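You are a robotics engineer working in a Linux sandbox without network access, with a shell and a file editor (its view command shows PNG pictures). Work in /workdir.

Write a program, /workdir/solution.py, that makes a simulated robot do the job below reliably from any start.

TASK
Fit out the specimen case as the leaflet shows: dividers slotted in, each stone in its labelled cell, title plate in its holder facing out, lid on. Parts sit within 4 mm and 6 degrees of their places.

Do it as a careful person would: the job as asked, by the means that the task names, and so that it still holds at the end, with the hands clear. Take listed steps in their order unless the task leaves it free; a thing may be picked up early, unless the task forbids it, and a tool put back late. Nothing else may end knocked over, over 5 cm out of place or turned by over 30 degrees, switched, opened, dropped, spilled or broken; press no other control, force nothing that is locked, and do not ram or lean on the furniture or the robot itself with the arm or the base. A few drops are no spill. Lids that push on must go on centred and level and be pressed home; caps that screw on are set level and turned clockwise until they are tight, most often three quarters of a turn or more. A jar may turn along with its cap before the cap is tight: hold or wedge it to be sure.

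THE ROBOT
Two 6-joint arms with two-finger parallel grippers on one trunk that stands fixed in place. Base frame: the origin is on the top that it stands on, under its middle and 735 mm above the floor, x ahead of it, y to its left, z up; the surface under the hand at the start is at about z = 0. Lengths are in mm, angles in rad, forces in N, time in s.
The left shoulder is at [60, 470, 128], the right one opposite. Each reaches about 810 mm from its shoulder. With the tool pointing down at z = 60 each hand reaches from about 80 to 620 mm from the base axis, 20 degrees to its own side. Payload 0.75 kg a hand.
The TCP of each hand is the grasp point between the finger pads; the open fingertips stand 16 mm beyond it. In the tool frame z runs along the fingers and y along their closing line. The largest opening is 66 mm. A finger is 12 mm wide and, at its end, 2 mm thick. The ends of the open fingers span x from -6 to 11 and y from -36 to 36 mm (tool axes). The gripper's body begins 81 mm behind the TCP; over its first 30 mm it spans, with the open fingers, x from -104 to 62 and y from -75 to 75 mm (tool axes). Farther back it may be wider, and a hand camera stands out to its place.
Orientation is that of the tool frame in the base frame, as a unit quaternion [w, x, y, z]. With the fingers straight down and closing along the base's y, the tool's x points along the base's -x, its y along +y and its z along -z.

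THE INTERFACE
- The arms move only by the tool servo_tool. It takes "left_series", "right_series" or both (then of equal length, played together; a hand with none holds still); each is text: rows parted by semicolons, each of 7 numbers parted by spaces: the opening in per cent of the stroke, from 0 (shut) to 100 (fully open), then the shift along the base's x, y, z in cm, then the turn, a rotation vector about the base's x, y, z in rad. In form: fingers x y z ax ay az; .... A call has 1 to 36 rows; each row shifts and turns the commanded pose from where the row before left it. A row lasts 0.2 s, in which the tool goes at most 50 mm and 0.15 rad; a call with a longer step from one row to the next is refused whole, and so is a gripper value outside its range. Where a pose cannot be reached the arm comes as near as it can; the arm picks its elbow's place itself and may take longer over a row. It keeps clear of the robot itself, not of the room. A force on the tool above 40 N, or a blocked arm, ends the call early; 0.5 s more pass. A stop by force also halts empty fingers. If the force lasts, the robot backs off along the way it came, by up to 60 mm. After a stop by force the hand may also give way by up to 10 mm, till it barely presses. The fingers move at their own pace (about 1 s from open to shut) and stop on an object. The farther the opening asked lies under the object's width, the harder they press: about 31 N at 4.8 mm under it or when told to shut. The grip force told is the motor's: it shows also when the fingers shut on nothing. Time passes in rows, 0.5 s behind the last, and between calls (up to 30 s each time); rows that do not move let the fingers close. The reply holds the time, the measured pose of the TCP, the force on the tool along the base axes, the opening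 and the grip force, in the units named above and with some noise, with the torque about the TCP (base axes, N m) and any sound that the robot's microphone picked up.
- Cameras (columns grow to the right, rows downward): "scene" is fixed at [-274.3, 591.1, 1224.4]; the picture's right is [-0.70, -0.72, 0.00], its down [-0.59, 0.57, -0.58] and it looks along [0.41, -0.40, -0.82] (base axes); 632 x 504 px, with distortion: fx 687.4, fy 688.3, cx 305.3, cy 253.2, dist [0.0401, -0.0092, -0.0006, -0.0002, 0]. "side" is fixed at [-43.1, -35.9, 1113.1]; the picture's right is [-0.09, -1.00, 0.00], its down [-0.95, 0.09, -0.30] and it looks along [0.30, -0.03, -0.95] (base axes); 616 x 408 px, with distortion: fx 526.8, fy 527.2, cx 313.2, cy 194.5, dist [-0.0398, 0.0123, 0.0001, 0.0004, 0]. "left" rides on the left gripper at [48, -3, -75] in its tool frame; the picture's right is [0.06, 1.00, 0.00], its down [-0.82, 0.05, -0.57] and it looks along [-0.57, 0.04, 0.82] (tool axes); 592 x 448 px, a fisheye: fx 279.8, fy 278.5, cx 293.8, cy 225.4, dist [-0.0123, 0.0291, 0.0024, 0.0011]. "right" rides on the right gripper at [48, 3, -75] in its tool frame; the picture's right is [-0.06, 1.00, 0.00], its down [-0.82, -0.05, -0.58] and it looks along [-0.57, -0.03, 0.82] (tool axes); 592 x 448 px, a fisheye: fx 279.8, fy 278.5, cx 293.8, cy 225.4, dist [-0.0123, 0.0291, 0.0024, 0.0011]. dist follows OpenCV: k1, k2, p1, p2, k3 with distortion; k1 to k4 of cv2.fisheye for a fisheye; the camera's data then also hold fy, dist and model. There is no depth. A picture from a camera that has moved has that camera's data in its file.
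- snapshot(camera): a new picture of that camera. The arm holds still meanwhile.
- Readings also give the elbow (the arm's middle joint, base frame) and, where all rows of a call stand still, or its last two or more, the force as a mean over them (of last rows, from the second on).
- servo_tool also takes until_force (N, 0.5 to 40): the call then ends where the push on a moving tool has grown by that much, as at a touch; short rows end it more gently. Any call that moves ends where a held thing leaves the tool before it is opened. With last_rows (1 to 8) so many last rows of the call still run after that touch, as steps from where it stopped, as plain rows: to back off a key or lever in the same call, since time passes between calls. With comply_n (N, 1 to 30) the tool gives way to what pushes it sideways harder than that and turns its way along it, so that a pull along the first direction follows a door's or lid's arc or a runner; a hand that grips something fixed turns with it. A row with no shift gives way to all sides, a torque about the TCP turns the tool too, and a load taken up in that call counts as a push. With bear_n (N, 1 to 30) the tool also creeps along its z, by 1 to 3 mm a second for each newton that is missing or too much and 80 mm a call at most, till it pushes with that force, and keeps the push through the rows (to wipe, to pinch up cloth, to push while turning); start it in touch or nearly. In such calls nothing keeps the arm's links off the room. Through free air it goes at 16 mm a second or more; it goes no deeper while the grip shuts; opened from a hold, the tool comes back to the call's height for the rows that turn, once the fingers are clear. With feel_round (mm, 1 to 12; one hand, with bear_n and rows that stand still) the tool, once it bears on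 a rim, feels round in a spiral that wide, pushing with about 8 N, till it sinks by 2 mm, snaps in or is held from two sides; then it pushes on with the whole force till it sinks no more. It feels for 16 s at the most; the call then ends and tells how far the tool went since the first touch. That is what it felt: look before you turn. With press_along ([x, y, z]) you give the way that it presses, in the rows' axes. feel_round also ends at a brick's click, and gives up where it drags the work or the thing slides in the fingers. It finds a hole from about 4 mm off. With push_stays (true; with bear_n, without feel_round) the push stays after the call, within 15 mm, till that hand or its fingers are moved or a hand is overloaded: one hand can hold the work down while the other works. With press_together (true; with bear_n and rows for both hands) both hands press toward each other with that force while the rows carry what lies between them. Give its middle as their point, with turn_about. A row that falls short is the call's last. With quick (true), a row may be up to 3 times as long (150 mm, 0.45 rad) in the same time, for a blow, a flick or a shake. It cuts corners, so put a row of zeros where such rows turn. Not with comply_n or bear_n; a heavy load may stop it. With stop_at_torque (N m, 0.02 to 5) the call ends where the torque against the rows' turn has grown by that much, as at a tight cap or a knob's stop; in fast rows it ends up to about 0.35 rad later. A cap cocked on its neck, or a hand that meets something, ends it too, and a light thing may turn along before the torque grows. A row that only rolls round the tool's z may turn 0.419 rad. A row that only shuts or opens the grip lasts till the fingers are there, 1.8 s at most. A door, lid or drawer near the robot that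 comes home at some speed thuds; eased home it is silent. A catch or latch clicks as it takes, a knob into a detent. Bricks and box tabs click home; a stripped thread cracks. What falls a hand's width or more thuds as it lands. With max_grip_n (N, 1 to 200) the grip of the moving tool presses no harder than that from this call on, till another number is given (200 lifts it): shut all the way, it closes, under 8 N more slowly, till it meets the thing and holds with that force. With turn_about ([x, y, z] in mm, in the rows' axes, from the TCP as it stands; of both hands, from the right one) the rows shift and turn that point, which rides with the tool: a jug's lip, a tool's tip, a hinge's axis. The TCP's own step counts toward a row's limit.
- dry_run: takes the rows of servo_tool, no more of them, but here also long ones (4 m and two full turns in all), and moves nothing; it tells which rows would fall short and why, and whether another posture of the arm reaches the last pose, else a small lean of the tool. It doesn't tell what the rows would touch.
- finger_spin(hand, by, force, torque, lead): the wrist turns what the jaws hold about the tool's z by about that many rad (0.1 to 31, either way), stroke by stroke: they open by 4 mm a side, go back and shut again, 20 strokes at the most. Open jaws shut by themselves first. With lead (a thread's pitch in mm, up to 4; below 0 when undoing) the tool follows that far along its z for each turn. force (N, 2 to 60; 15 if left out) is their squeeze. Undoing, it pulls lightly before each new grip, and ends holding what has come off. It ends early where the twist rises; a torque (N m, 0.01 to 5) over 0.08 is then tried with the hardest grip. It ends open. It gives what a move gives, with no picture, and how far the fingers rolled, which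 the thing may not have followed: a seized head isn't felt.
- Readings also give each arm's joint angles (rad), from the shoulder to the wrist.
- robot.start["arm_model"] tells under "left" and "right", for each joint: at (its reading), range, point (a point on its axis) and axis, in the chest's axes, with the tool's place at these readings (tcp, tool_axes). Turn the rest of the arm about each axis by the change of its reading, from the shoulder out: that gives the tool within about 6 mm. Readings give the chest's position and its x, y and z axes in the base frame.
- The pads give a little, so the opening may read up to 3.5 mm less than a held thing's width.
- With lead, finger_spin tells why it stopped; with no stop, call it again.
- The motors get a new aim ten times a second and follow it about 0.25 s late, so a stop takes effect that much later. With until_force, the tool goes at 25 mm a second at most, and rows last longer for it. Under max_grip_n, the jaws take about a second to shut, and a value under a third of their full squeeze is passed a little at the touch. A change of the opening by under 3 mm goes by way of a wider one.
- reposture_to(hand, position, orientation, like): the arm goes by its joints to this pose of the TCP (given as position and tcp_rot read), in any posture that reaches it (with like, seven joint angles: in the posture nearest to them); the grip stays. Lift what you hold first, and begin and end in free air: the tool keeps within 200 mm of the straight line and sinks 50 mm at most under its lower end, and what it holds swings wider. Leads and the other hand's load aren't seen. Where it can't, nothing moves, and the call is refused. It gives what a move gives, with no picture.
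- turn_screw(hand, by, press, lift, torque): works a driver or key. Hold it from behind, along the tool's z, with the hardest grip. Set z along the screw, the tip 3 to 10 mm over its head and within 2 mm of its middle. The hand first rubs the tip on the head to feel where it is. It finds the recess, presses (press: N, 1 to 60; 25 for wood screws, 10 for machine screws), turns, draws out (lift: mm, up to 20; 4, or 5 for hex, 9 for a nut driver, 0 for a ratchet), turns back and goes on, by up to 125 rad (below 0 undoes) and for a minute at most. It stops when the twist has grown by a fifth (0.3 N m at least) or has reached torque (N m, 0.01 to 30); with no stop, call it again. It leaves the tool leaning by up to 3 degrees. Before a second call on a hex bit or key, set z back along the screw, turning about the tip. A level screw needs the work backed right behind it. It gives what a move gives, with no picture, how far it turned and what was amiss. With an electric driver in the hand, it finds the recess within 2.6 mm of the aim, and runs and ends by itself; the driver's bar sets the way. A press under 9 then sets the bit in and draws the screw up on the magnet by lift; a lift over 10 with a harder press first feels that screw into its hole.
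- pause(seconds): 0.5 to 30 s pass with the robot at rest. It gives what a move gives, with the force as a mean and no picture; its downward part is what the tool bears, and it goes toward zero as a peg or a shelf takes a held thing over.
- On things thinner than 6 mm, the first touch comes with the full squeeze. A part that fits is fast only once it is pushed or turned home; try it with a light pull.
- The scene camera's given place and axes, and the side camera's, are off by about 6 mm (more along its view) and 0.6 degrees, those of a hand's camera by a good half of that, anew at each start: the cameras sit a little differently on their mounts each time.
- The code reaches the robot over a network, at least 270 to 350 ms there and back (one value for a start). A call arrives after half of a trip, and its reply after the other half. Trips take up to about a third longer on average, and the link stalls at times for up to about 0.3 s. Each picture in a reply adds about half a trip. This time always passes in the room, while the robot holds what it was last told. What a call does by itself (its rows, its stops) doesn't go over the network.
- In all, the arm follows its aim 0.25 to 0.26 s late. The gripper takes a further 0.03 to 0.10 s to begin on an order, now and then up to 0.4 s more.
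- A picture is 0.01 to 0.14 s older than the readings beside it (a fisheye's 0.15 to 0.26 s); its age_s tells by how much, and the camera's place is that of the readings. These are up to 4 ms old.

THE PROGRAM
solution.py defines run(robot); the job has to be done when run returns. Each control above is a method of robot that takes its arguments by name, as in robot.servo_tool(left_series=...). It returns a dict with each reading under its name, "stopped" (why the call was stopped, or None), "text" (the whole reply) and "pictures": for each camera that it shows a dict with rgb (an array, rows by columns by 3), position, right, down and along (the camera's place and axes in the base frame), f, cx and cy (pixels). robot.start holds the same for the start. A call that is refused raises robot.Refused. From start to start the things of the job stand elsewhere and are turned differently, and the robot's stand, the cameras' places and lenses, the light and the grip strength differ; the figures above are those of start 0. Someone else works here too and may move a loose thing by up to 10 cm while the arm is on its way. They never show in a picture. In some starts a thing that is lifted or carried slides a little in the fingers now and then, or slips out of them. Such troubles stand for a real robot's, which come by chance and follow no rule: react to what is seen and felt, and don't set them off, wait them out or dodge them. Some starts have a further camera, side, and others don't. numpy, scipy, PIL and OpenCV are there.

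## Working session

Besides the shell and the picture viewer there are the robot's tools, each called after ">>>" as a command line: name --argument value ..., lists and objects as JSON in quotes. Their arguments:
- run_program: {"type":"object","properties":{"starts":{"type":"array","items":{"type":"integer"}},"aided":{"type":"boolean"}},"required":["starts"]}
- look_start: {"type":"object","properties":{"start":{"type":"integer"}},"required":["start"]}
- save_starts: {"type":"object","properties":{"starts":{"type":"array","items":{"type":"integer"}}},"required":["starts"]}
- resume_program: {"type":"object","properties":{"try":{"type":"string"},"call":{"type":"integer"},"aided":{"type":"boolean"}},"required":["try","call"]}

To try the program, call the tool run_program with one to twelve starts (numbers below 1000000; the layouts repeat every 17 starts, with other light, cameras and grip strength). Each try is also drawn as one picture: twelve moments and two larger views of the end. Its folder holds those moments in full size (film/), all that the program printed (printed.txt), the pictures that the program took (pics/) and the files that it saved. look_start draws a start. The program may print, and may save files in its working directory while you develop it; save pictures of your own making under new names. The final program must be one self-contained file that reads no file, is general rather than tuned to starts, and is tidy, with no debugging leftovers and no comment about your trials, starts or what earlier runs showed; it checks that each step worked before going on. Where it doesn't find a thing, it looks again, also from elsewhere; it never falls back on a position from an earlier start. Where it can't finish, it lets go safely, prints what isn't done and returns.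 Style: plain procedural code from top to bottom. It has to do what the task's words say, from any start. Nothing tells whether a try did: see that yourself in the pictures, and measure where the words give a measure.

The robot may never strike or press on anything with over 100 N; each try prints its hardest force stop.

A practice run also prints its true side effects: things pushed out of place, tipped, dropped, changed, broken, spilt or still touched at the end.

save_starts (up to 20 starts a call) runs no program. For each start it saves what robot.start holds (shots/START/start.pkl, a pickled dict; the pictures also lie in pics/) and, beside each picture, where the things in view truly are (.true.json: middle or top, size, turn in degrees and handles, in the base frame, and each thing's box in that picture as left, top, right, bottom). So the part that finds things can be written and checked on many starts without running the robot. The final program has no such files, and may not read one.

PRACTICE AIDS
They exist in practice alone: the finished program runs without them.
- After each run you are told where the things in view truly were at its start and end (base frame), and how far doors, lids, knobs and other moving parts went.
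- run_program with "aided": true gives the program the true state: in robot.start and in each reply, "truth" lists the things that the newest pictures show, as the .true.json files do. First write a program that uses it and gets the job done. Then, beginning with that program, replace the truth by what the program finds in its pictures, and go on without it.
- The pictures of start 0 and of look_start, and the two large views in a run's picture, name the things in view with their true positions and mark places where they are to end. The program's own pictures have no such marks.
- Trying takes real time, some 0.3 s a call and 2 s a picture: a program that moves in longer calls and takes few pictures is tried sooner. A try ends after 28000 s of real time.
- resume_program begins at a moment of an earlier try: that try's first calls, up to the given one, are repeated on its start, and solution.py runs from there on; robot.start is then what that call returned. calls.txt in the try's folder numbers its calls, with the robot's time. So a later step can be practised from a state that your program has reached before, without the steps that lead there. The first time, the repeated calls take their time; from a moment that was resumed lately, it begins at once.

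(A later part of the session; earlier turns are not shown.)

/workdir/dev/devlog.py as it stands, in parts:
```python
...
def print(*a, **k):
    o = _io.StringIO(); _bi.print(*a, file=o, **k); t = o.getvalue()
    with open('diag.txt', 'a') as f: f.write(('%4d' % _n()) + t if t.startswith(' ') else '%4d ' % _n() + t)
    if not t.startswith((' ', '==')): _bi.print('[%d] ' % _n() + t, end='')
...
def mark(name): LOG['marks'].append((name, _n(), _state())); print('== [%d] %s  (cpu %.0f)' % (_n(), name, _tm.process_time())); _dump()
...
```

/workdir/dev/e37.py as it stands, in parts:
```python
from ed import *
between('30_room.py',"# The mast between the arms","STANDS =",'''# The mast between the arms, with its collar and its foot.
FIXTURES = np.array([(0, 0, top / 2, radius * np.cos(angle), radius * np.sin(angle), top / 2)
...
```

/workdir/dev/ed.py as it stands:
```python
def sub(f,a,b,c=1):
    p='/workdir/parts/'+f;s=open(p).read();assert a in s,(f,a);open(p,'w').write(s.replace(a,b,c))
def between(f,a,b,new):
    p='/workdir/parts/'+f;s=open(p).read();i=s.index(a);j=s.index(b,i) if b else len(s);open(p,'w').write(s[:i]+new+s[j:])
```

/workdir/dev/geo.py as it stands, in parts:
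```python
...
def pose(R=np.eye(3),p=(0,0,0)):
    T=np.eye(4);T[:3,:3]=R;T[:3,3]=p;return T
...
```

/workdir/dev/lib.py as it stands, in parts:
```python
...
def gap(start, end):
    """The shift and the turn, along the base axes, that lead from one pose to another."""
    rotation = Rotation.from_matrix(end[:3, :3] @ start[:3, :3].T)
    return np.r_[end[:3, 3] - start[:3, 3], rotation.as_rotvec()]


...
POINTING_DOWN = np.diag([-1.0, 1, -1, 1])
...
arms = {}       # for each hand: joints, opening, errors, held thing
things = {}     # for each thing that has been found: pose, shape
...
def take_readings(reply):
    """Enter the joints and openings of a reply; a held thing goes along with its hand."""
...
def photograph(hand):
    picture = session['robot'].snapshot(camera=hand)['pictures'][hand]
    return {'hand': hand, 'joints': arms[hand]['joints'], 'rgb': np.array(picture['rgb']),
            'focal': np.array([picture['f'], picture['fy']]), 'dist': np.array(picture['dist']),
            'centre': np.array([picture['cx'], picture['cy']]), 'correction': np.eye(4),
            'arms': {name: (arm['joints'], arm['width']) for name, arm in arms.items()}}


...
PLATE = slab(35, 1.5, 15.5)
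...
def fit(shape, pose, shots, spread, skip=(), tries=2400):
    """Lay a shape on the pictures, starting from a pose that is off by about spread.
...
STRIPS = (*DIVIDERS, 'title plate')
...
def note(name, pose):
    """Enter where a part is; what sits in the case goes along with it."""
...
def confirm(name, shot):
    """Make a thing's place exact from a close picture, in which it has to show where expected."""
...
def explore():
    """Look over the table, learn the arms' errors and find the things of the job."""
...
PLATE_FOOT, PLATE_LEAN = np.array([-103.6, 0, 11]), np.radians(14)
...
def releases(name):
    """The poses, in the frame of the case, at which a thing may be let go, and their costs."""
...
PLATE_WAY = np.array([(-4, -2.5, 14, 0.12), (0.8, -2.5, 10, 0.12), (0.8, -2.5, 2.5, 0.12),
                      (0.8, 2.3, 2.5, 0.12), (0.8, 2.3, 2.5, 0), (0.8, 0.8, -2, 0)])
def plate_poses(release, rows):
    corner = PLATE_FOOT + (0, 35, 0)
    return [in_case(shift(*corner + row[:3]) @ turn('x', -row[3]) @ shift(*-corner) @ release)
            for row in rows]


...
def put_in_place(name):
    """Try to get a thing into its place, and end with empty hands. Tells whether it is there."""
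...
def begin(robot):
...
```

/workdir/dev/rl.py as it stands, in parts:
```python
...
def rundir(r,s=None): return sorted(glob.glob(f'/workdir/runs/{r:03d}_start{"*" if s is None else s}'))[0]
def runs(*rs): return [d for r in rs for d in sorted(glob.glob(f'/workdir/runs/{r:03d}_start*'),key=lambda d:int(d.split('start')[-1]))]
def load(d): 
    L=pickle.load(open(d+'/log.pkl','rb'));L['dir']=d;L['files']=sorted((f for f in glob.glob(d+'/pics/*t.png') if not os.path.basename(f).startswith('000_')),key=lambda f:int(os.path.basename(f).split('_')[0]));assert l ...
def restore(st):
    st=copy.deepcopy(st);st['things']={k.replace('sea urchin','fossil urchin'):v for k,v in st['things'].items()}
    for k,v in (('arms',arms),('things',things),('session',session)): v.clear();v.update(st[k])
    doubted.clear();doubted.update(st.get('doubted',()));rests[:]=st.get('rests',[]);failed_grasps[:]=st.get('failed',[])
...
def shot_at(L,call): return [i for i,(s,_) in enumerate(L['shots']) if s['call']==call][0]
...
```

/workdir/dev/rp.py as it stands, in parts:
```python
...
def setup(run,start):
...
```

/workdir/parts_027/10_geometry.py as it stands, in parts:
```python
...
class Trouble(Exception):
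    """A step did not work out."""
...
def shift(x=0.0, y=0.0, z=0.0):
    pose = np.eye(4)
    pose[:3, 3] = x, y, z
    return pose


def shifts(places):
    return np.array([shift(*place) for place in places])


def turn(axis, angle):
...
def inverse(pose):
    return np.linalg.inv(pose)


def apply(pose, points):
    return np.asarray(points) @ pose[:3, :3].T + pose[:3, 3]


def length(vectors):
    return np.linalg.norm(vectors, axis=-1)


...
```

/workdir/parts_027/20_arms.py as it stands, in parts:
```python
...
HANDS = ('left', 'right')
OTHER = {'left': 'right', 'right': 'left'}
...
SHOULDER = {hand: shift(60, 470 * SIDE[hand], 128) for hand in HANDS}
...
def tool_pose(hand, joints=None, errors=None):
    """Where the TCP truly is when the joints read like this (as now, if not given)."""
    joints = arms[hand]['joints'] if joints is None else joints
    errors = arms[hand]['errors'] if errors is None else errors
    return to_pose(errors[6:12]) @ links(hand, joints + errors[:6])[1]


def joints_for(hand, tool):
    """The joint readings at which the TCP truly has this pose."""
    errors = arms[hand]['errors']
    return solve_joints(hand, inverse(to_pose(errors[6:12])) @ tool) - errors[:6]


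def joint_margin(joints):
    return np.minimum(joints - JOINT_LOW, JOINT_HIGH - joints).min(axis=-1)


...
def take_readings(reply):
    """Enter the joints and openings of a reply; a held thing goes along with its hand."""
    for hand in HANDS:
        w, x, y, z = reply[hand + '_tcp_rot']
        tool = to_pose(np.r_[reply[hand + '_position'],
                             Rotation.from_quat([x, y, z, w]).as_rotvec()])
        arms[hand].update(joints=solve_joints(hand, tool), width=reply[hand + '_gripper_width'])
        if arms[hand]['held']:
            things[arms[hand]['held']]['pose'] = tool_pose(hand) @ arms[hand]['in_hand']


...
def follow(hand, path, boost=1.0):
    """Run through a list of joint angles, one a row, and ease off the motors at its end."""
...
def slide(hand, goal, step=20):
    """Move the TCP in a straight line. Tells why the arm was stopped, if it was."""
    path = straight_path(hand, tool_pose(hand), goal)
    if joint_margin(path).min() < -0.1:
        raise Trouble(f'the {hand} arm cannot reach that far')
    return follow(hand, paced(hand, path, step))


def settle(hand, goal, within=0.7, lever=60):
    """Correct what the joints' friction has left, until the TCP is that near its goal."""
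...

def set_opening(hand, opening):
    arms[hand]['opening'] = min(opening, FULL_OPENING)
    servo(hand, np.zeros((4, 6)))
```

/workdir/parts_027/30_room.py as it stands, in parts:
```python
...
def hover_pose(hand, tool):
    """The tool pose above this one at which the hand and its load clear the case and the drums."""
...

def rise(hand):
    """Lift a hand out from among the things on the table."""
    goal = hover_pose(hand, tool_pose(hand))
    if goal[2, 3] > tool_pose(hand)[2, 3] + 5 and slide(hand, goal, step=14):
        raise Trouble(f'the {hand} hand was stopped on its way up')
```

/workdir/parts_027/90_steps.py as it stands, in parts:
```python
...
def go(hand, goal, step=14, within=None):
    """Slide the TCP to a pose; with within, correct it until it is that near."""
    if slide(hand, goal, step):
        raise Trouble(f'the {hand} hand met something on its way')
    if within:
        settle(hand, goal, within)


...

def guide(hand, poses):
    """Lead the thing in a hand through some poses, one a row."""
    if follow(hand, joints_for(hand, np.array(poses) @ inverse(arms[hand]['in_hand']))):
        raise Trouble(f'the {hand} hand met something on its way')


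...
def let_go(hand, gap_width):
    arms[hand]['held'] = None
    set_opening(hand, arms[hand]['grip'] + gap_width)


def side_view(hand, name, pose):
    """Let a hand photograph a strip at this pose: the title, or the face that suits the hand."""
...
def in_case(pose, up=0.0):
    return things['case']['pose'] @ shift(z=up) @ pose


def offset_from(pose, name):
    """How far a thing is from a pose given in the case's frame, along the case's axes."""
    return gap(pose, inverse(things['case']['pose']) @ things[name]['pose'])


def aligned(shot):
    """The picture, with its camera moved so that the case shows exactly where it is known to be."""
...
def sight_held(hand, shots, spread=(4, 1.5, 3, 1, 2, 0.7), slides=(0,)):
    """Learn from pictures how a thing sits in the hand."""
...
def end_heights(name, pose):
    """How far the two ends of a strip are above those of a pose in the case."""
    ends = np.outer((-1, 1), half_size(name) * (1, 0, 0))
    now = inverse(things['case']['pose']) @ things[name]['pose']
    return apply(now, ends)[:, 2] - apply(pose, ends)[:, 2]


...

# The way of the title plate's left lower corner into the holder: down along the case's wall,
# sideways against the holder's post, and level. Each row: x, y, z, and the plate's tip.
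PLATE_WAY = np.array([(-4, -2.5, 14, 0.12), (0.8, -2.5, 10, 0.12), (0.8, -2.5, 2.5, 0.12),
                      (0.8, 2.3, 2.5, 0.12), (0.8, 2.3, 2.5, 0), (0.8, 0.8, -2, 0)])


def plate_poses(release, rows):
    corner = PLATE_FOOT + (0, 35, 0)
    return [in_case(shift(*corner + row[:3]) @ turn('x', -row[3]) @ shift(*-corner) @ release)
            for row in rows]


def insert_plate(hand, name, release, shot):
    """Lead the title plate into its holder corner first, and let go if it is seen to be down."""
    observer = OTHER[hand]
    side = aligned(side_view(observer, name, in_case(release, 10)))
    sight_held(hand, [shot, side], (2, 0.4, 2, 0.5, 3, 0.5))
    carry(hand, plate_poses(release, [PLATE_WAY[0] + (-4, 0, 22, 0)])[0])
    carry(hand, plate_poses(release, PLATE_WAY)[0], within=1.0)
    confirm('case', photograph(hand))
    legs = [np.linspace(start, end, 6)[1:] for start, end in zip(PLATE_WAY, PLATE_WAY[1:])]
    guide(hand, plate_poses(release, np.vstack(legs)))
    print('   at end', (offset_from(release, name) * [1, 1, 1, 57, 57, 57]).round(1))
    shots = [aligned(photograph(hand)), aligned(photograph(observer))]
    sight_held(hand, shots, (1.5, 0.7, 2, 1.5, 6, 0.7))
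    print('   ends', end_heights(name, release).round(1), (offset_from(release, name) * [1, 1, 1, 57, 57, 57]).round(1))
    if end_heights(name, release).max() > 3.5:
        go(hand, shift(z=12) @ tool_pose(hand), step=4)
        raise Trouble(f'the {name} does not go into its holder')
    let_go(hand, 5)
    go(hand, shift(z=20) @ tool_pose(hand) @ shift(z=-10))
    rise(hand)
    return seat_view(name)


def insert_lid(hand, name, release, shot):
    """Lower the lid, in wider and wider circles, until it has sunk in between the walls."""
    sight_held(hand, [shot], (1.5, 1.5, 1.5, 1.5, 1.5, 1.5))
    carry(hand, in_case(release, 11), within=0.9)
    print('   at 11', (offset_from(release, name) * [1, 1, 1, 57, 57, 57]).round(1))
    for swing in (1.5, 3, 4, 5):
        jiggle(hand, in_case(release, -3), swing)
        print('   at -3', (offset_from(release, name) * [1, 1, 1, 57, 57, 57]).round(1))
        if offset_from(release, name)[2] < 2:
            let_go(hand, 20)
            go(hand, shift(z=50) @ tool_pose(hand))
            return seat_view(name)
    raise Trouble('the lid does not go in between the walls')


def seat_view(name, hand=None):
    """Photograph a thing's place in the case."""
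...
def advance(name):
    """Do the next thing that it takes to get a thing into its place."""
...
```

```bash
cd /workdir/dev; export OMP_NUM_THREADS=1; sed -n '/^def outline_in_case/,$p' ../parts/75_stones.py; cat ed.py; grep -n "settle(\|within=" ../parts/*.py; cat > q4.py <<'E'
from rl import *
big=[];allm=[]
for d in runs(19,26):
    L=pickle.load(open(d+'/log.pkl','rb'));C=L['calls']
    def rows(c):
        if c[0]!='servo_tool': return None,None
        (k,v),=c[1].items();return k,np.array([r.split() for r in v.split(';')],float)
    for i in range(1,len(C)):
        k,r=rows(C[i]);k0,r0=rows(C[i-1])
        if r is None or k!=k0: continue
        net=r[:,1:4].sum(0)*10;n=np.linalg.norm(net)
        if len(r)==4 and np.abs(r[:,1:]).sum()>0:
            allm.append(n)
            if n>4.5: big.append((d[-3:],i,'one',net.round(1),C[i][2][k[:-7]+'_position'][2],r[0,0].round()))
        elif 5<len(r)<=9 and n<20 and abs(r[0,0]-r0[0,0])<.01 and len(r0)>4: big.append((d[-3:],i,'slide',net.round(1),C[i][2][k[:-7]+'_position'][2],r[0,0].round()))
print(len(allm),np.percentile(allm,[50,90,99]));print(len(big))
for b in big[:70]: print(*b)
E
python q4.py
```

```text
def outline_in_case(name, shot):
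    """Find a stone that lies in the case by its colour: its middle and its widths; or None."""
    size, tone, variation = STONES[name]
    frame, eye = things['case']['pose'] @ shift(z=0.7 * size[2]), camera_pose(shot)[:3, 3]
    view, valid = tones(shot, frame, (180, 240), 2)
    points = plan_points(frame, (180, 240), 2)
    on_card = eye + (points[valid] - eye) * (eye[2] - CARD_HEIGHT - 1) / (eye[2] - frame[2, 3])
    valid[valid] = ~hidden(eye, on_card, STONES)
    for other in STONES:
        if 'seat' in things.get(other, {}):
            valid &= length(points - things[other]['pose'][:3, 3]) > 26
    valid = cv2.erode(np.float32(valid), np.ones((3, 3)))
    if valid.sum() < 100:
        return None
    view = cv2.GaussianBlur(view, (0, 0), 0.7)
    view[..., 2] -= np.percentile(view[valid > 0, 2], 60) - 0.35
    stony = np.exp(-0.5 * length((view - tone) / np.add(variation, (0, 0, 0.3))) ** 2)
    bare = np.exp(-0.5 * length((view[..., :2] - CARD_TINT) / (0.035, 0.06)) ** 2)
    likeness = valid * stony / (stony + bare + 0.01)
    score = cv2.GaussianBlur(likeness, (0, 0), 3.5) / cv2.GaussianBlur(valid, (0, 0), 3.5).clip(0.8)
    score += 0.2 * (length((points - things[name]['pose'][:3, 3])[..., :2]) < 22)
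    print('   in case', name, score.max().round(2))
    if score.max() < 0.55:
        return None
    near = length(points - points[np.unravel_index(score.argmax(), score.shape)]) < 23
    weights, angles = likeness[near] ** 2, np.arange(24) * np.pi / 24
    long_axis = np.linalg.eigh(np.cov(points[near, :2].T, aweights=weights))[1][:, 1]
    angles -= np.arctan2(long_axis[1], long_axis[0])
    return {'middle': np.average(points[near], axis=0, weights=weights), 'eye': eye,
            'widths': np.hypot(size[0] * np.cos(angles), size[1] * np.sin(angles))}


def widths_of(points):
    """How wide a set of points is in each of 24 level directions."""
    angles = np.arange(24) * np.pi / 24
    return np.ptp(points[:, :2] @ [np.cos(angles), np.sin(angles)], axis=0)


def cut_out(name, shot):
    """Part a stone's own colours from those round it: its middle and its widths."""
    (long, wide, _), middle = STONES[name][0], things[name]['pose'][:3, 3]
    points = plan_points(shift(*middle), (64, 64), 0.5)
    away = length(points - middle)
    view = cv2.GaussianBlur(tones(shot, shift(*middle), (64, 64), 0.5)[0], (0, 0), 1)
    image = np.uint8((128 + (view - view[away < 8].mean(axis=0)) * (220, 180, 75)).clip(0, 255))
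    mask = np.uint8(np.select([away < wide / 2 - 4, away < wide / 2, away < long / 2 + 5],
                              [cv2.GC_FGD, cv2.GC_PR_FGD, cv2.GC_PR_BGD], cv2.GC_BGD))
    cv2.grabCut(image, mask, None, None, None, 3, cv2.GC_INIT_WITH_MASK)
    inside = np.float32(points[cv2.morphologyEx(mask & 1, cv2.MORPH_OPEN, np.ones((5, 5))) > 0, :2])
    centre = (inside.mean(axis=0) + cv2.minEnclosingCircle(inside)[0]) / 2
    widths = widths_of(inside)
    return {'middle': np.r_[centre, middle[2]],
            'widths': np.minimum(widths - widths.min() + wide - 1, long + 1)}


def mismatch(name, outline):
    """How unlike a traced outline is to the named stone."""
    size, tone, variation = STONES[name]
    blur = 2.0 + 6 * (1 - outline['near'])
    misses = np.r_[(outline['tone'] - tone) / variation,
                   (outline['widths'].max() - size[0]) / (1.5 * blur),
                   (outline['widths'].min() - size[1]) / blur]
    vagueness = np.log(np.divide(variation, (0.07, 0.1, 0.2))).sum() / 2
    doubt = 12 * max(1.1 - outline['closed'], 0) + np.interp(outline['free'], (0.5, 0.75), (3, 0))
    return 3 * np.log1p(misses ** 2 / 5).sum() + vagueness + doubt


def support_height(points):
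    """The height of what lies under some points: the case's card, the mat or the table."""
    return np.select([footprint(things[name]['pose'], things[name]['shape']['boxes'], points, 0)
                      for name in ('case', 'mat')], [CARD_HEIGHT, MAT_TOP], 0)


def note_stone(name, outline):
    """Enter a stone among the things; its frame's y runs the way in which it is narrowest."""
    widths, height = outline['widths'], STONES[name][0][2]
    narrowest = widths.argmin()
    widths = np.roll(widths, -narrowest)
    middle, eye = outline['middle'], outline['eye']
    level = support_height(middle + grid((-7, 0, 7), (-7, 0, 7), [0])).mean() + height / 2
    middle = eye + (middle - eye) * (level - eye[2]) / (middle[2] - eye[2])
    shape = make_shape([(0, 0, 0, widths[12] / 2 - 1, widths[0] / 2 - 1, height / 2)])
    things[name] = {'shape': shape, 'widths': widths,
                    'pose': shift(*middle) @ turn('z', narrowest * np.pi / 24 - np.pi / 2)}
    doubted.discard(name)


def stone_costs(names, seen):
    """The mismatch of each name with a stone's outlines; the clearer views count for more."""
    return np.average([[mismatch(name, outline) for name in names] for outline in seen], axis=0,
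                      weights=[outline['near'] / length(outline['eye'] - outline['middle']) ** 3
                               for outline in seen])


def find_stones(names, shots, middle=TABLE_MIDDLE, size=TABLE_SIZE):
    """Share out the names among the stones that the pictures show and that have none yet."""
    avoid = [name for name in things if name not in (*names, *doubted, 'mat')]
    sightings = []
    for spot in stone_spots(shots, middle, size, avoid):
        views = [shot for shot in sorted(shots, key=lambda shot: -nearness(shot, spot))
                 if nearness(shot, spot) > 0.1 and in_view(shot, spot[None])[0]
                 and not hidden(camera_pose(shot)[:3, 3], spot[None], names)[0]]
        outlines = filter(None, (stone_outline(shot, spot) for shot in views))
        seen = list(itertools.islice(outlines, 3))
        if not seen or any(length(seen[0]['middle'] - other[0]['middle']) < 18
                           for other in sightings):
            continue
        best, second = np.sort(stone_costs(STONES, seen))[:2]
        if best < 9 and (best > 4 or second < best + 4 or seen[0]['near'] < 0.5):
            spot = seen[0]['middle']
            with contextlib.suppress(Trouble):
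                shot = look(nearest_hand(spot), spot, spot + (0, 0, 200), names)
                seen = [*filter(None, [stone_outline(shot, spot)]), *seen]
        if best < 9:
            sightings.append(seen)
    costs = np.full((len(names), len(sightings) + len(names)), 8.0)
    for column, seen in enumerate(sightings):
        costs[:, column] = stone_costs(names, seen)
    for row, column in zip(*linear_sum_assignment(costs)):
        if column < len(sightings):
            note_stone(names[row], sightings[column][0])
            print('   %s %.1f next %.1f/%.1f' % (names[row], costs[row, column], np.sort(np.delete(costs[row], column))[0], np.sort(np.delete(costs[:, column], row), axis=0)[:1].sum()), things[names[row]]['pose'][:3, 3].round())


def sub(f,a,b,c=1):
    p='/workdir/parts/'+f;s=open(p).read();assert a in s,(f,a);open(p,'w').write(s.replace(a,b,c))
def between(f,a,b,new):
    p='/workdir/parts/'+f;s=open(p).read();i=s.index(a);j=s.index(b,i) if b else len(s);open(p,'w').write(s[:i]+new+s[j:])
../parts/20_arms.py:183:def settle(hand, goal, within=0.7, lever=60):
../parts/90_steps.py:8:def go(hand, goal, step=14, within=None):
../parts/90_steps.py:13:        settle(hand, goal, within)
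../parts/90_steps.py:16:def carry(hand, pose, step=14, within=None):
../parts/90_steps.py:120:    go(hand, goal, within=1.6)
../parts/90_steps.py:143:    go(taker, things[name]['pose'] @ taken, within=1.0)
../parts/90_steps.py:235:    carry(hand, in_case(release, RIM_HEIGHT + 2), within=1.0)
../parts/90_steps.py:268:    carry(hand, in_case(release, 28), within=1.6)
../parts/90_steps.py:269:    carry(hand, in_case(release), step=8, within=2.0)
../parts/90_steps.py:292:    carry(hand, plate_poses(release, PLATE_WAY)[0], within=1.0)
../parts/90_steps.py:312:    carry(hand, in_case(release, 11), within=0.9)
../parts/90_steps.py:368:        go(hand, in_case(lie, 20) @ hold, within=1.0)
../parts/90_steps.py:372:        carry(hand, shift(*way, 1) @ in_case(lie), within=1.0)
875 [1.1  3.86 5.83]
57
127 101 one [ 2.3 -0.6  5.3] 93.9 0.0
127 167 slide [0.9 1.  9.1] 90.4 0.0
127 236 one [-2.7  0.3 -5. ] 71.7 0.0
127 434 one [2.1 3.7 2.7] 75.0 0.0
127 435 one [-0.1 -1.7 -6.3] 66.8 0.0
127 601 one [-0.6 -0.5 -6.5] 88.2 0.0
127 602 one [-2.5 -3.7 -2.9] 84.4 0.0
128 401 one [1.2 0.2 4.5] 75.9 0.0
129 184 one [-0.6  1.4 -5.8] 85.3 0.0
129 357 one [-3.3 -1.2  3.6] 69.5 0.0
129 394 one [-1.5  4.1 -3.2] 20.0 69.0
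129 428 one [ 1.5 -4.7 -0.4] 21.8 85.0
133 185 one [-0.5 -0.1  5.6] 93.9 0.0
133 187 one [ 0.2  0.8 -4.7] 92.7 0.0
133 323 one [ 0.9 -0.2  5.6] 68.6 0.0
134 174 one [ 0.1  0.5 -4.7] 35.7 36.0
134 279 one [-0.3 -0.6 -5.7] 73.7 0.0
136 140 one [-0.1 -0.8  5.8] 92.1 0.0
136 211 slide [0.1 0.5 9. ] 70.1 0.0
136 258 one [0.9 1.2 4.3] 69.4 0.0
136 419 one [-0.4 -2.4 -4.4] 90.5 0.0
139 330 one [-1.  -0.1 -6.1] 72.3 0.0
142 176 one [ 1.5 -0.1  7.7] 85.0 0.0
142 177 one [-1.6 -0.9  6.1] 90.1 0.0
142 372 one [-0.2 -0.9  5.2] 73.1 0.0
148 304 one [-1.2  1.6  5.1] 73.6 0.0
148 318 one [-2.4  1.4 -4.9] 67.8 0.0
148 386 slide [-0.5  0.2  7.9] 71.0 0.0
148 427 one [-1.3  0.8  5.2] 68.5 0.0
148 428 one [-0.7 -1.7  4.6] 75.9 0.0
148 484 slide [0.3 1.1 7.9] 75.2 0.0
210 159 one [-0.4 -1.9 -5.5] 81.3 0.0
210 160 one [1.  1.  6.4] 85.4 0.0
210 303 slide [ 0.3 -0.4  9.5] 91.9 52.0
210 359 slide [-0.1 -0.3  9.2] 87.7 79.0
210 406 one [0.7 0.6 4.5] 69.7 0.0
210 408 one [-1.1 -0.5  4.6] 71.3 0.0
210 411 one [ 1.1  1.2 -4.6] 40.6 0.0
210 478 one [-1.8 -0.9 -4.3] 72.7 0.0
210 480 one [-0.4  0.3 -5.1] 48.3 0.0
212 225 one [ 0.3  1.  -4.7] 41.3 0.0
212 326 one [-0.2 -0.2 -4.6] 44.8 0.0
212 397 one [-1.8 -1.5 -4. ] 21.5 77.0
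213 288 one [-0.8 -0.6 -5.2] 72.2 53.0
213 308 one [ 1.7 -0.8 -5.2] 29.6 0.0
213 313 slide [-0.3 -0.2 10. ] 93.3 45.0
214 333 one [ 1.6 -1.1 -4.3] 29.6 0.0
214 338 slide [-0.4 -0.3 10.9] 94.1 45.0
218 165 one [-0.2 -0.5 -5. ] 91.2 0.0
218 167 one [ 0.6 -0.4  5.4] 93.8 0.0
218 188 one [-0.6  1.3  5.1] 88.3 0.0
218 298 one [ 0.5 -2.3 -4.2] 25.8 0.0
218 303 slide [ 0.4 -0.2 10.9] 90.6 45.0
219 196 one [ 0.  -0.4  5.6] 71.6 0.0
219 199 one [-0.1 -1.2 -5. ] 47.8 0.0
219 214 one [2.  0.4 5.2] 71.1 0.0
219 366 one [-0.2 -0.8 -6.2] 46.5 0.0
```

```bash
cd /workdir/dev; export OMP_NUM_THREADS=1; cat > q5.py <<'E'
from rl import *
import re
name='title plate';rl_=releases(name)[0][0]
for st,c in ((127,606),(136,424),(134,439),(130,471),(142,413),(139,404)):
    L=load(rundir(19,st));i=shot_at(L,c+1);hand=L['shots'][i][0]['hand'];print('==',st,hand)
    j=shot_at(L,c-1);restore(L['shots'][j][1]);w0=plate_poses(rl_,PLATE_WAY)[0]
    k0=L['shots'][j-1][0]['call']
    for k in range(k0+1,c+1):
        n,a,r=L['calls'][k-1]
        if n!='servo_tool': continue
        rows=np.array([x.split() for x in list(a.values())[0].split(';')],float);take_readings(r)
        print(k,len(rows),'cmd',(rows[:,1:].sum(0)*[10,10,10,57,57,57]).round(1),'off',(gap(w0,things[name]['pose'])*[1,1,1,57,57,57]).round(1),'F',r[hand+'_wrist_force'],arms[hand]['joints'].round(2))
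E
python q5.py
```

```text
== 127 right
600 7 cmd [-5.9  5.3 -4.9 -6.8 -0.3 -0.5] off [-3.2 -0.3 22.5  0.  -0.1  0. ] F [0.4, 1.2, -0.4] [ 1.24  0.49  1.3  -0.34  1.37 -0.25]
601 7 cmd [  3.7   0.9 -22.3  -0.    0.1   0.2] off [ 0.7  0.7  6.4  0.3 -0.3 -0.3] F [-3.3, -10.6, 0.0] [ 1.23  0.51  1.33 -0.34  1.32 -0.24]
602 4 cmd [-0.6 -0.5 -6.5 -0.3  0.3  0.3] off [ 2.8  4.2  2.5  1.2 -0.3  0.2] F [0.6, 2.7, 7.0] [ 1.23  0.52  1.33 -0.34  1.29 -0.25]
603 4 cmd [-2.5 -3.7 -2.9 -1.2  0.2 -0.2] off [ 0.8 -2.3 -1.1 -0.4  0.1 -0.2] F [-0.3, -4.1, 4.0] [ 1.23  0.52  1.34 -0.34  1.31 -0.24]
604 4 cmd [-0.5  1.1  0.6  0.2 -0.   0.1] off [ 1.  -2.  -1.5 -0.2  0.1 -0.2] F [2.1, 3.6, 5.0] [ 1.23  0.52  1.34 -0.34  1.31 -0.24]
606 28 cmd [  3.2  -0.5 -17.9   6.9   0.3   0.8] off [  3.2  -1.2 -15.    6.8  -0.2  -0.1] F [0.2, 2.4, 12.9] [ 1.21  0.45  1.49 -0.32  1.1  -0.22]
== 136 right
418 7 cmd [-8.2  3.  -4.9 -5.9  0.3  0.2] off [-3.4 -0.8 21.9  0.2  0.   0.1] F [-3.1, -8.7, -2.7] [ 1.23  0.64  1.03 -0.25  1.5  -0.34]
419 7 cmd [  3.9   1.1 -21.8  -0.1  -0.   -0. ] off [ 0.5  2.8  4.2  0.7 -0.2  0.1] F [-2.3, -5.6, 0.1] [ 1.22  0.66  1.06 -0.26  1.44 -0.33]
420 4 cmd [-0.4 -2.4 -4.4 -0.7  0.2 -0.1] off [ 0.2  1.7  2.   0.4 -0.1 -0.1] F [2.7, 11.0, 3.6] [ 1.22  0.66  1.06 -0.25  1.44 -0.32]
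421 4 cmd [-0.1 -0.8 -1.1 -0.2  0.   0. ] off [-0.1 -2.6 -0.7 -0.6  0.1 -0.1] F [-1.2, -4.2, 1.1] [ 1.22  0.66  1.07 -0.26  1.45 -0.33]
422 4 cmd [ 0.   1.2  0.4  0.3 -0.   0.1] off [ 0.9 -1.3 -1.2 -0.4  0.1 -0.2] F [2.3, 3.9, 2.6] [ 1.22  0.67  1.06 -0.26  1.45 -0.33]
424 28 cmd [  4.3  -0.5 -18.7   6.9  -0.    0.1] off [  3.8   2.6 -14.1   7.1  -0.3   0.1] F [-2.4, -4.2, 6.2] [ 1.2   0.58  1.24 -0.23  1.22 -0.3 ]
== 134 right
433 7 cmd [-8.5  2.  -5.4 -7.2 -0.2 -0. ] off [-4.5 -1.6 22.9 -0.2 -0.2 -0.2] F [-1.3, -3.2, -2.1] [ 1.2   0.45  1.36 -0.26  1.37 -0.34]
434 7 cmd [  4.5   1.4 -22.3   0.1   0.    0. ] off [ 0.   1.3  3.2  0.4 -0.   0.1] F [-1.0, -3.1, -0.8] [ 1.19  0.47  1.39 -0.26  1.31 -0.34]
435 4 cmd [ 0.  -0.5 -1.7 -0.2  0.  -0. ] off [ 0.4  0.3  1.1  0.5 -0.1  0. ] F [-1.7, -6.7, 0.5] [ 1.19  0.47  1.4  -0.26  1.3  -0.34]
436 4 cmd [-0.2 -0.1 -0.6 -0.2  0.1 -0. ] off [ 1.2  0.3  1.9  0.  -0.2  0.1] F [-0.8, -4.9, 3.1] [ 1.19  0.47  1.39 -0.27  1.31 -0.34]
437 4 cmd [-0.6 -0.1 -1.  -0.   0.1 -0. ] off [-0.1 -0.4  1.   0.1  0.2 -0. ] F [-1.7, -6.5, 0.2] [ 1.19  0.47  1.39 -0.26  1.3  -0.34]
439 28 cmd [  5.4  -0.8 -20.7   6.8  -0.3  -0.1] off [  3.7   2.5 -14.9   7.1  -0.2   0.1] F [0.1, 0.3, 9.2] [ 1.17  0.42  1.53 -0.24  1.1  -0.32]
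== 130 left
465 7 cmd [-8.   0.8 -6.1 -5.4  0.1  0.1] off [-4.5 -1.3 22.1 -0.1  0.2 -0.3] F [3.0, -4.3, 0.7] [-1.16  0.33  1.54  0.22  1.11  0.28]
466 7 cmd [  4.3   0.  -22.    0.1  -0.1   0.1] off [1.1 2.4 0.2 0.2 0.  0.3] F [-2.4, 3.3, -1.4] [-1.15  0.36  1.58  0.23  1.05  0.27]
467 4 cmd [-0.6 -1.1 -0.1 -0.1 -0.  -0.2] off [ 1.3  0.1  1.3 -0.3 -0.   0.3] F [-1.7, 2.6, -2.3] [-1.15  0.36  1.58  0.23  1.05  0.27]
468 4 cmd [-0.7 -0.1 -0.7  0.1  0.  -0.1] off [ 1.3  0.   1.3 -0.2 -0.   0.1] F [-0.2, 2.4, -1.3] [-1.15  0.36  1.58  0.23  1.05  0.27]
469 4 cmd [-0.7 -0.1 -0.7  0.1  0.  -0.1] off [ 1.3 -0.1  1.1 -0.3 -0.   0.3] F [0.6, -1.4, 0.6] [-1.15  0.36  1.58  0.23  1.05  0.27]
471 28 cmd [  4.3  -1.8 -19.1   7.    0.    0.1] off [  3.5   0.3 -14.4   6.5  -0.2  -0.1] F [-1.9, 3.5, 4.6] [-1.17  0.45  1.48  0.27  1.16  0.26]
== 142 right
409 7 cmd [-0.7 -7.9 -5.  -0.8 -6.5 -1. ] off [ 2.3 -4.1 20.9  0.3 -0.2 -0.2] F [5.1, 7.0, -0.1] [ 0.99  0.43  1.4   0.05  1.04 -2.1 ]
410 7 cmd [ -0.3   4.3 -21.3  -0.1   0.1  -0. ] off [ 0.9 -0.6  0.3 -0.1 -0.2 -0.1] F [-0.7, -0.5, -0.4] [ 0.99  0.46  1.42  0.05  0.99 -2.09]
411 4 cmd [-0.4  0.3 -0.1  0.   0.1  0.1] off [ 0.4 -0.5  0.4 -0.1  0.1  0. ] F [0.6, 0.4, -1.3] [ 0.99  0.46  1.42  0.05  1.   -2.1 ]
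413 28 cmd [  3.1   5.4 -18.4   0.9   6.7   0.5] off [ -1.1   3.9 -17.5   0.4   6.7   0.4] F [-0.9, -3.3, -0.2] [ 0.95  0.53  1.36  0.18  1.05 -2.18]
== 139 right
401 7 cmd [-2.5 -8.3 -5.2  0.2 -7.4  0.1] off [-0.3 -5.2 22.   0.1  0.1 -0. ] F [-0.4, 0.1, -1.4] [0.53 0.1  1.89 0.2  0.95 0.42]
402 7 cmd [  0.7   4.8 -22.   -0.1  -0.1  -0. ] off [ 0.5  0.4  0.1 -0.1 -0.   0.1] F [0.4, -0.3, -2.1] [0.55 0.14 1.91 0.2  0.88 0.42]
404 28 cmd [  1.5   4.4 -18.7   0.5   6.8   0.1] off [ -1.    3.8 -17.6   0.5   6.7   0. ] F [-0.1, 0.1, 0.9] [0.52 0.22 1.85 0.28 0.96 0.37]
```

```bash
cd /workdir/dev; export OMP_NUM_THREADS=1; cat > e40.py <<'E'
from ed import *
sub('20_arms.py','''    if joint_margin(path).min() < -0.1:
''','''    if joint_margin(path).min() < min(joint_margin(path[0]), 0) - 0.1:
''')
between('20_arms.py','def settle(','def set_opening','''def settle(hand, goal, within, most=np.inf):
    """Correct what the joints' friction has left, until the TCP is that near its goal.

    A miss of more than most mm means that something is in the way, and is not pushed against.
    """
    for limit in most * np.array([1, 0.6, 0.4]):
        miss = gap(tool_pose(hand), goal)
        if max(length(miss[:3]), 60 * length(miss[3:])) < within:
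            return
        if length(miss[:3]) > limit:
            arms[hand]['aimed'] = joints_for(hand, goal)
            return
        if length(miss[:3]) > 8 or length(miss[3:]) > 0.05:
            slide(hand, goal)
        else:
            follow(hand, [joints_for(hand, goal)], boost=0.7)


''')
between('30_room.py','def rise(','','''def rise(hand):
    """Lift a hand out from among the things on the table, toward its shoulder if it must be."""
    goal = hover_pose(hand, tool_pose(hand))
    goals = shifts(np.outer(np.linspace(0, 0.1, 21), SHOULDER[hand][:2, 3] - goal[:2, 3])) @ goal
    goal = goals[np.argmax(joint_margin(joints_for(hand, goals)) > -0.09)]
    if goal[2, 3] > tool_pose(hand)[2, 3] + 5 and slide(hand, goal, step=14):
        raise Trouble(f'the {hand} hand was stopped on its way up')


''')
F='90_steps.py'
between(F,'def go(','def guide','''def go(hand, goal, step=14, within=None, most=np.inf):
    """Slide the TCP to a pose; with within, settle it there."""
    if slide(hand, goal, step):
        raise Trouble(f'the {hand} hand met something on its way')
    if within:
        settle(hand, goal, within, most)


def carry(hand, pose, **manner):
    """Slide the thing in a hand to a pose."""
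    go(hand, pose @ inverse(arms[hand]['in_hand']), **manner)


''')
sub(F,"step=8, within=2.0)","step=8, within=2.0, most=5.5)")
sub(F,"carry(hand, shift(*way, 1) @ in_case(lie), within=1.0)","carry(hand, shift(*way, 1) @ in_case(lie), within=1.0, most=5.5)")
between(F,"# The way of the title plate's","def insert_lid",'''# The way of the title plate's left lower corner into the holder: down along the case's wall,
# sideways against the holder's post, and level. Each row: x, y, z, and the plate's tip.
PLATE_WAY = np.array([(-4, -4, 14, 0.13), (0.5, -4, 10, 0.13), (0.5, -4, 1.5, 0.13),
                      (0.8, 2.3, 1.5, 0.13), (0.8, 2.3, 2, 0), (0.8, 0.8, -2, 0)])


def plate_poses(release, rows):
    corner = PLATE_FOOT + (0, 35, 0)
    return [in_case(shift(*corner + row[:3]) @ turn('x', -row[3]) @ shift(*-corner) @ release)
            for row in rows]


def lead_plate(hand, release, rows):
    """Lead the title plate along a part of its way. Tells how far it has stayed above its end."""
    legs = [np.linspace(start, end, 6)[1:] for start, end in zip(rows, rows[1:])]
    poses = plate_poses(release, np.vstack(legs))
    guide(hand, poses)
    print('   led', (gap(poses[-1], things['title plate']['pose']) * [1, 1, 1, 57, 57, 57]).round(1))
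    return things['title plate']['pose'][2, 3] - poses[-1][2, 3]


def tipped_plate(hand, shots):
    """The title plate's pose as pictures show it, after it may have tipped between the fingers."""
    pivot = apply(inverse(arms[hand]['in_hand']), np.array([0, 0, 13.0])) * (1, 0, 1)
    tips = shift(*pivot) @ turn('y', np.radians(range(-20, 21, 5))) @ shift(*-pivot)
    fits = [fit(PLATE, start, shots, (1, 0.7, 1, 1.5, 2, 0.7), ['title plate'], 800)
            for start in things['title plate']['pose'] @ tips]
    return max(fits, key=lambda found: found[1])[0]


def insert_plate(hand, name, release, shot):
    """Lead the title plate into its holder corner first, and let go if it is seen to be down."""
    observer = OTHER[hand]
    side = aligned(side_view(observer, name, in_case(release, 10)))
    sight_held(hand, [shot, side], (2, 0.4, 2, 0.5, 3, 0.5))
    carry(hand, plate_poses(release, [PLATE_WAY[0] + (-4, 0, 22, 0)])[0])
    carry(hand, plate_poses(release, PLATE_WAY)[0], within=1.0)
    confirm('case', photograph(hand))
    # The corner has to be down in the holder before it goes sideways.
    high = lead_plate(hand, release, PLATE_WAY[:3])
    for _ in range(2):
        if high > 1.5:
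            high = lead_plate(hand, release, [PLATE_WAY[2] + (0, 0, high, 0), PLATE_WAY[2]])
    if high < 3:
        high = lead_plate(hand, release, PLATE_WAY[2:])
    print('   at end', (offset_from(release, name) * [1, 1, 1, 57, 57, 57]).round(1))
    high = offset_from(release, name)[2]
    shots = [aligned(photograph(hand)), aligned(photograph(observer))]
    things[name]['pose'] = tipped_plate(hand, shots)
    sight_held(hand, shots, (0.4,) * 6)
    print('   ends', end_heights(name, release).round(1), (offset_from(release, name) * [1, 1, 1, 57, 57, 57]).round(1))
    if high > 2.5 or end_heights(name, release).max() > 4.7:
        go(hand, shift(z=14) @ tool_pose(hand), step=4)
        raise Trouble(f'the {name} does not go into its holder')
    let_go(hand, 5)
    go(hand, shift(z=20) @ tool_pose(hand) @ shift(z=-10))
    rise(hand)
    return seat_view(name)


''')
sub(F,'''        high = lead_plate(hand, release, PLATE_WAY[2:])
''','''        lead_plate(hand, release, PLATE_WAY[2:])
''')
sub(F,'''        try:
            for hand in HANDS:
                rise(hand)
            advance(name)
''','''        for hand in HANDS:
            with contextlib.suppress(Trouble):
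                rise(hand)
        try:
            advance(name)
''')
E
python e40.py; grep -n "def shifts" -A6 ../parts/10_geometry.py; grep -n "def turn" -A12 ../parts/10_geometry.py; grep -n "carry(" ../parts/*.py; cat build.py
```

```text
41:def shifts(places):
42-    return np.array([shift(*place) for place in places])
43-
44-
45-def turn(axis, angle):
46-    angle = np.asarray(angle, float)
47-    pose = np.tile(np.eye(4), angle.shape + (1, 1))
45:def turn(axis, angle):
46-    angle = np.asarray(angle, float)
47-    pose = np.tile(np.eye(4), angle.shape + (1, 1))
48-    i, j = {'x': (1, 2), 'y': (2, 0), 'z': (0, 1)}[axis]
49-    pose[..., i, i] = pose[..., j, j] = np.cos(angle)
50-    pose[..., j, i] = np.sin(angle)
51-    pose[..., i, j] = -np.sin(angle)
52-    return pose
53-
54-
55-def to_pose(vector):
56-    """The pose of a position followed by a rotation vector."""
57-    pose = shift(*vector[:3])
../parts/90_steps.py:16:def carry(hand, pose, **manner):
../parts/90_steps.py:169:    carry(hand, pose)
../parts/90_steps.py:235:    carry(hand, in_case(release, RIM_HEIGHT + 2), within=1.0)
../parts/90_steps.py:268:    carry(hand, in_case(release, 28), within=1.6)
../parts/90_steps.py:269:    carry(hand, in_case(release), step=8, within=2.0, most=5.5)
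../parts/90_steps.py:309:    carry(hand, plate_poses(release, [PLATE_WAY[0] + (-4, 0, 22, 0)])[0])
../parts/90_steps.py:310:    carry(hand, plate_poses(release, PLATE_WAY)[0], within=1.0)
../parts/90_steps.py:337:    carry(hand, in_case(release, 11), within=0.9)
../parts/90_steps.py:397:        carry(hand, shift(*way, 1) @ in_case(lie), within=1.0, most=5.5)
"""build.py [final | lib | extra files...] -> ../solution.py from parts; also lib.py for offline use"""
import sys,glob,re
src=''.join(open(f).read() for f in sorted(glob.glob('/workdir/parts/*.py')))
open('/workdir/dev/lib.py','w').write(src)
clean=re.sub(r"(?m)^ *print\('   .*\n",'',src).rstrip()+'\n'
open('/workdir/dev/clean.py','w').write(clean)
if sys.argv[1:]==['final']: open('/workdir/solution.py','w').write(clean)
elif sys.argv[1:]!=['lib']:
    open('/workdir/solution.py','w').write(src.rstrip()+'\n'+''.join('\n\n'+open(f).read() for f in sys.argv[1:]))
```

```bash
cd /workdir; grep -h -B9 "does not go into its slots" runs/01[89]_*/diag.txt runs/02[46]_*/diag.txt | grep -E "at 44|at 20|at -|ends|slots|held by" | cut -c1-120 | head -90; grep -c "at 44" runs/01[89]_*/diag.txt runs/02[46]_*/diag.txt | awk -F: '{s+=$2} END {print s}'
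```

```text
 135   held by right seen by ['right', 'left'] 0.72 [ 1.3 -0.2 -0.7  0.1  0.1 -0.1]
 137   at 44 [ 0.5 -0.1 43.8 -0.1 -0.2 -0.1]
 138   at 20 [ 1.1 -3.8 35.4 -0.4 -1.4 -0.1]
 139   held by right seen by ['left'] 0.69 [ 0.2  0.   0.4  0.  -0.7 -0. ]
 139   ends [37.  34.6]
 139 first short divider: the first short divider does not go into its slots
 166   held by right seen by ['right', 'left'] 0.71 [-1.3  0.3  0.3  0.4 -0.2 -0.1]
 170   at 44 [ 0.5  1.5 40.7  0.3  0.  -0.1]
 171   at 20 [ 0.1  0.3 27.2 -0.4 -0.5  0.3]
 172   held by right seen by ['left'] 0.73 [-0.3  0.   0.1 -0.   3.1  0. ]
 172   ends [33.4 21.2]
 172 second short divider: the second short divider does not go into its slots
  99   held by left seen by ['left', 'right'] 0.67 [ 1.4  0.  -1.2  0.1 -0.6  0. ]
 103   at 44 [-0.2 -0.1 44.1 -0.   0.  -0. ]
 104   at 20 [ 2.1  0.3 34.  -0.9 -0.7  0.1]
 105   held by left seen by ['right'] 0.71 [-0.2  0.   1.8 -0.  -0.5  0. ]
 105   ends [36.6 34.9]
 105 first long divider: the first long divider does not go into its slots
 133   held by left seen by ['left', 'right'] 0.66 [ 0.6  0.   0.1 -0.2  0.1 -0. ]
 137   at 44 [ 1.4 -1.6 45.9 -0.4 -0.4 -0. ]
 138   at 20 [ 5.5 -0.9 33.9 -1.  -1.1  0.3]
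 139   held by left seen by ['right'] 0.72 [-0.3  0.   0.9 -0.  -1.5 -0. ]
 139   ends [33.8 35.8]
 139 second long divider: the second long divider does not go into its slots
 119   held by left seen by ['left', 'right'] 0.77 [ 0.4 -0.2  1.2  0.3 -0.2  0. ]
 121   at 44 [ 0.1 -0.6 44.2 -0.2 -0.2 -0.1]
 122   at 20 [ 3.8 -0.4 34.1 -0.8 -0.7  0.1]
 123   held by left seen by ['right'] 0.82 [ 0.2 -0.   0.2  0.   0.7 -0. ]
 123   ends [34.1 34.4]
 123 second long divider: the second long divider does not go into its slots
 182   held by right seen by ['right', 'left'] 0.69 [-0.7  1.1 -0.5 -0.   0.2 -0. ]
 184   at 44 [-0.6 -0.  44.  -0.1 -0.1  0.1]
 185   at 20 [ 0.7  2.1 31.8  0.7 -0.5 -0.2]
 186   held by right seen by ['left'] 0.8 [ 0.1 -0.   0.1  0.  -0.7 -0. ]
 186   ends [31.7 32.2]
 186 third short divider: the third short divider does not go into its slots
 112   held by left seen by ['left', 'right'] 0.77 [-0.5 -0.2 -0.2  0.  -0.1  0. ]
 114   at 44 [ 0.1 -0.4 44.3 -0.  -0.  -0.1]
 115   at 20 [ 1.2  0.1 23.3 -0.2 -0.1 -0.1]
 116   held by left seen by ['right'] 0.74 [ 0.1 -0.   0.6  0.   5.  -0. ]
 116   ends [34.5 13.2]
 116 second long divider: the second long divider does not go into its slots
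 122   held by left seen by ['left', 'right'] 0.75 [-0.4  0.3 -0.2  0.2 -0.4 -0.1]
 126   at 44 [-0.8 -1.4 45.  -0.4  0.1 -0.2]
 127   at 20 [ 0.5  0.4 20.8  0.1 -0.3  0.1]
 128   held by left seen by ['right'] 0.79 [ 0.4  0.  -0.1  0.  -6.1  0. ]
 128   ends [ 7.5 34. ]
 128 second long divider: the second long divider does not go into its slots
 134   held by left seen by ['left', 'right'] 0.76 [-0.1 -0.5  0.4 -0.2 -0.   0.1]
 135   at 44 [ 0.4 -0.6 43.2 -0.1  0.2  0.1]
 136   at 20 [ 0.3 -0.  23.8 -0.4 -0.2 -0.2]
 137   held by left seen by ['right'] 0.75 [-0.1  0.  -0.   0.   4.6 -0. ]
 137   ends [33.1 14.6]
 137 second long divider: the second long divider does not go into its slots
  99   held by left seen by ['left', 'right'] 0.79 [ 0.2  0.6  0.2 -0.2  0.3  0. ]
 100   at 44 [-0.6 -0.5 43.3  0.1  0.1 -0.1]
 101   at 20 [-0.9 -0.  21.6 -0.1 -0.2  0. ]
 102   held by left seen by ['right'] 0.73 [ 0.2 -0.   0.6 -0.   4.6  0. ]
 102   ends [32.5 11.7]
 102 first long divider: the first long divider does not go into its slots
 117   held by left seen by ['left', 'right'] 0.83 [-1.  -0.6  1.4 -0.1  0.2 -0. ]
 120   at 44 [-0.2 -0.  43.1  0.2  0.  -0.1]
 121   at 20 [ 0.6 -0.1 25.2 -0.4 -0.4  0. ]
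 122   held by left seen by ['right'] 0.78 [ 0.8 -0.   0.2  0.   4.9 -0. ]
 122   ends [35.4 15.3]
 122 second long divider: the second long divider does not go into its slots
 112   held by left seen by ['left', 'right'] 0.66 [ 0.5 -0.2  0.8  0.  -0.2  0.1]
 116   at 44 [ 0.1 -0.7 42.8  0.   0.  -0.1]
 117   at 20 [ 0.8  0.5 27.3 -0.7 -0.2  0.3]
 118   held by left seen by ['right'] 0.67 [-0.3 -0.   0.6  0.  -2.7  0. ]
 118   ends [20.3 35.5]
 118 second long divider: the second long divider does not go into its slots
 124   held by left seen by ['left', 'right'] 0.64 [-0.1 -0.3 -2.   0.1  0.6 -0. ]
 125   at 44 [-0.5 -0.  43.7  0.1  0.2  0.2]
 126   at 20 [ 0.  -0.2 23.1 -0.2  0.  -0.1]
 127   held by left seen by ['right'] 0.69 [ 0.4  0.   2.2  0.  -6.1  0. ]
 127   ends [11.3 39.4]
 127 second long divider: the second long divider does not go into its slots
169
```

```bash
cd /workdir/dev; export OMP_NUM_THREADS=1; cat > x9.py <<'E'
def run(robot):
    global let_go, find_stones, STRIPS
    begin(robot)
    real_find = find_stones
    find_stones = lambda *a: None
    explore(); mark('explored')
    find_stones = real_find
    real_let_go, count = let_go, [0]
    def trial_let_go(hand, gap_width):
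        if gap_width == 5 and count[0] < 3:
            count[0] += 1
            go(hand, shift(z=14) @ tool_pose(hand), step=4)
            raise Trouble('trial')
        real_let_go(hand, gap_width)
    let_go = trial_let_go
    print(put_in_place('title plate'))
E
python build.py x9.py devlog.py; python - <<'E'
from rp import *
np.set_printoptions(precision=2,suppress=True,linewidth=150)
import lib
S=setup(27,221);note('mat',shift(380,0,9))
arms['left']['joints']=S[296]['joints'];arms['left']['aimed']=S[296]['joints']
lib.follow=lambda h,p,boost=1:print('follow',tool_pose(h,p[0])[:3,3],tool_pose(h,p[-1])[:3,3],p[-1])
lib.rise('left')
arms['left']['joints']=joints_for('left',shift(400,100,40)@POINTING_DOWN);lib.rise('left')
E
```

```text
follow [425.76  63.78  84.2 ] [422.52  67.38  89.97] [-0.86  1.    0.42  0.07  1.95  0.21]
follow [400.01  99.99  44.79] [400. 100.  90.] [-0.83  0.55  1.23  0.03  1.38 -0.82]
```

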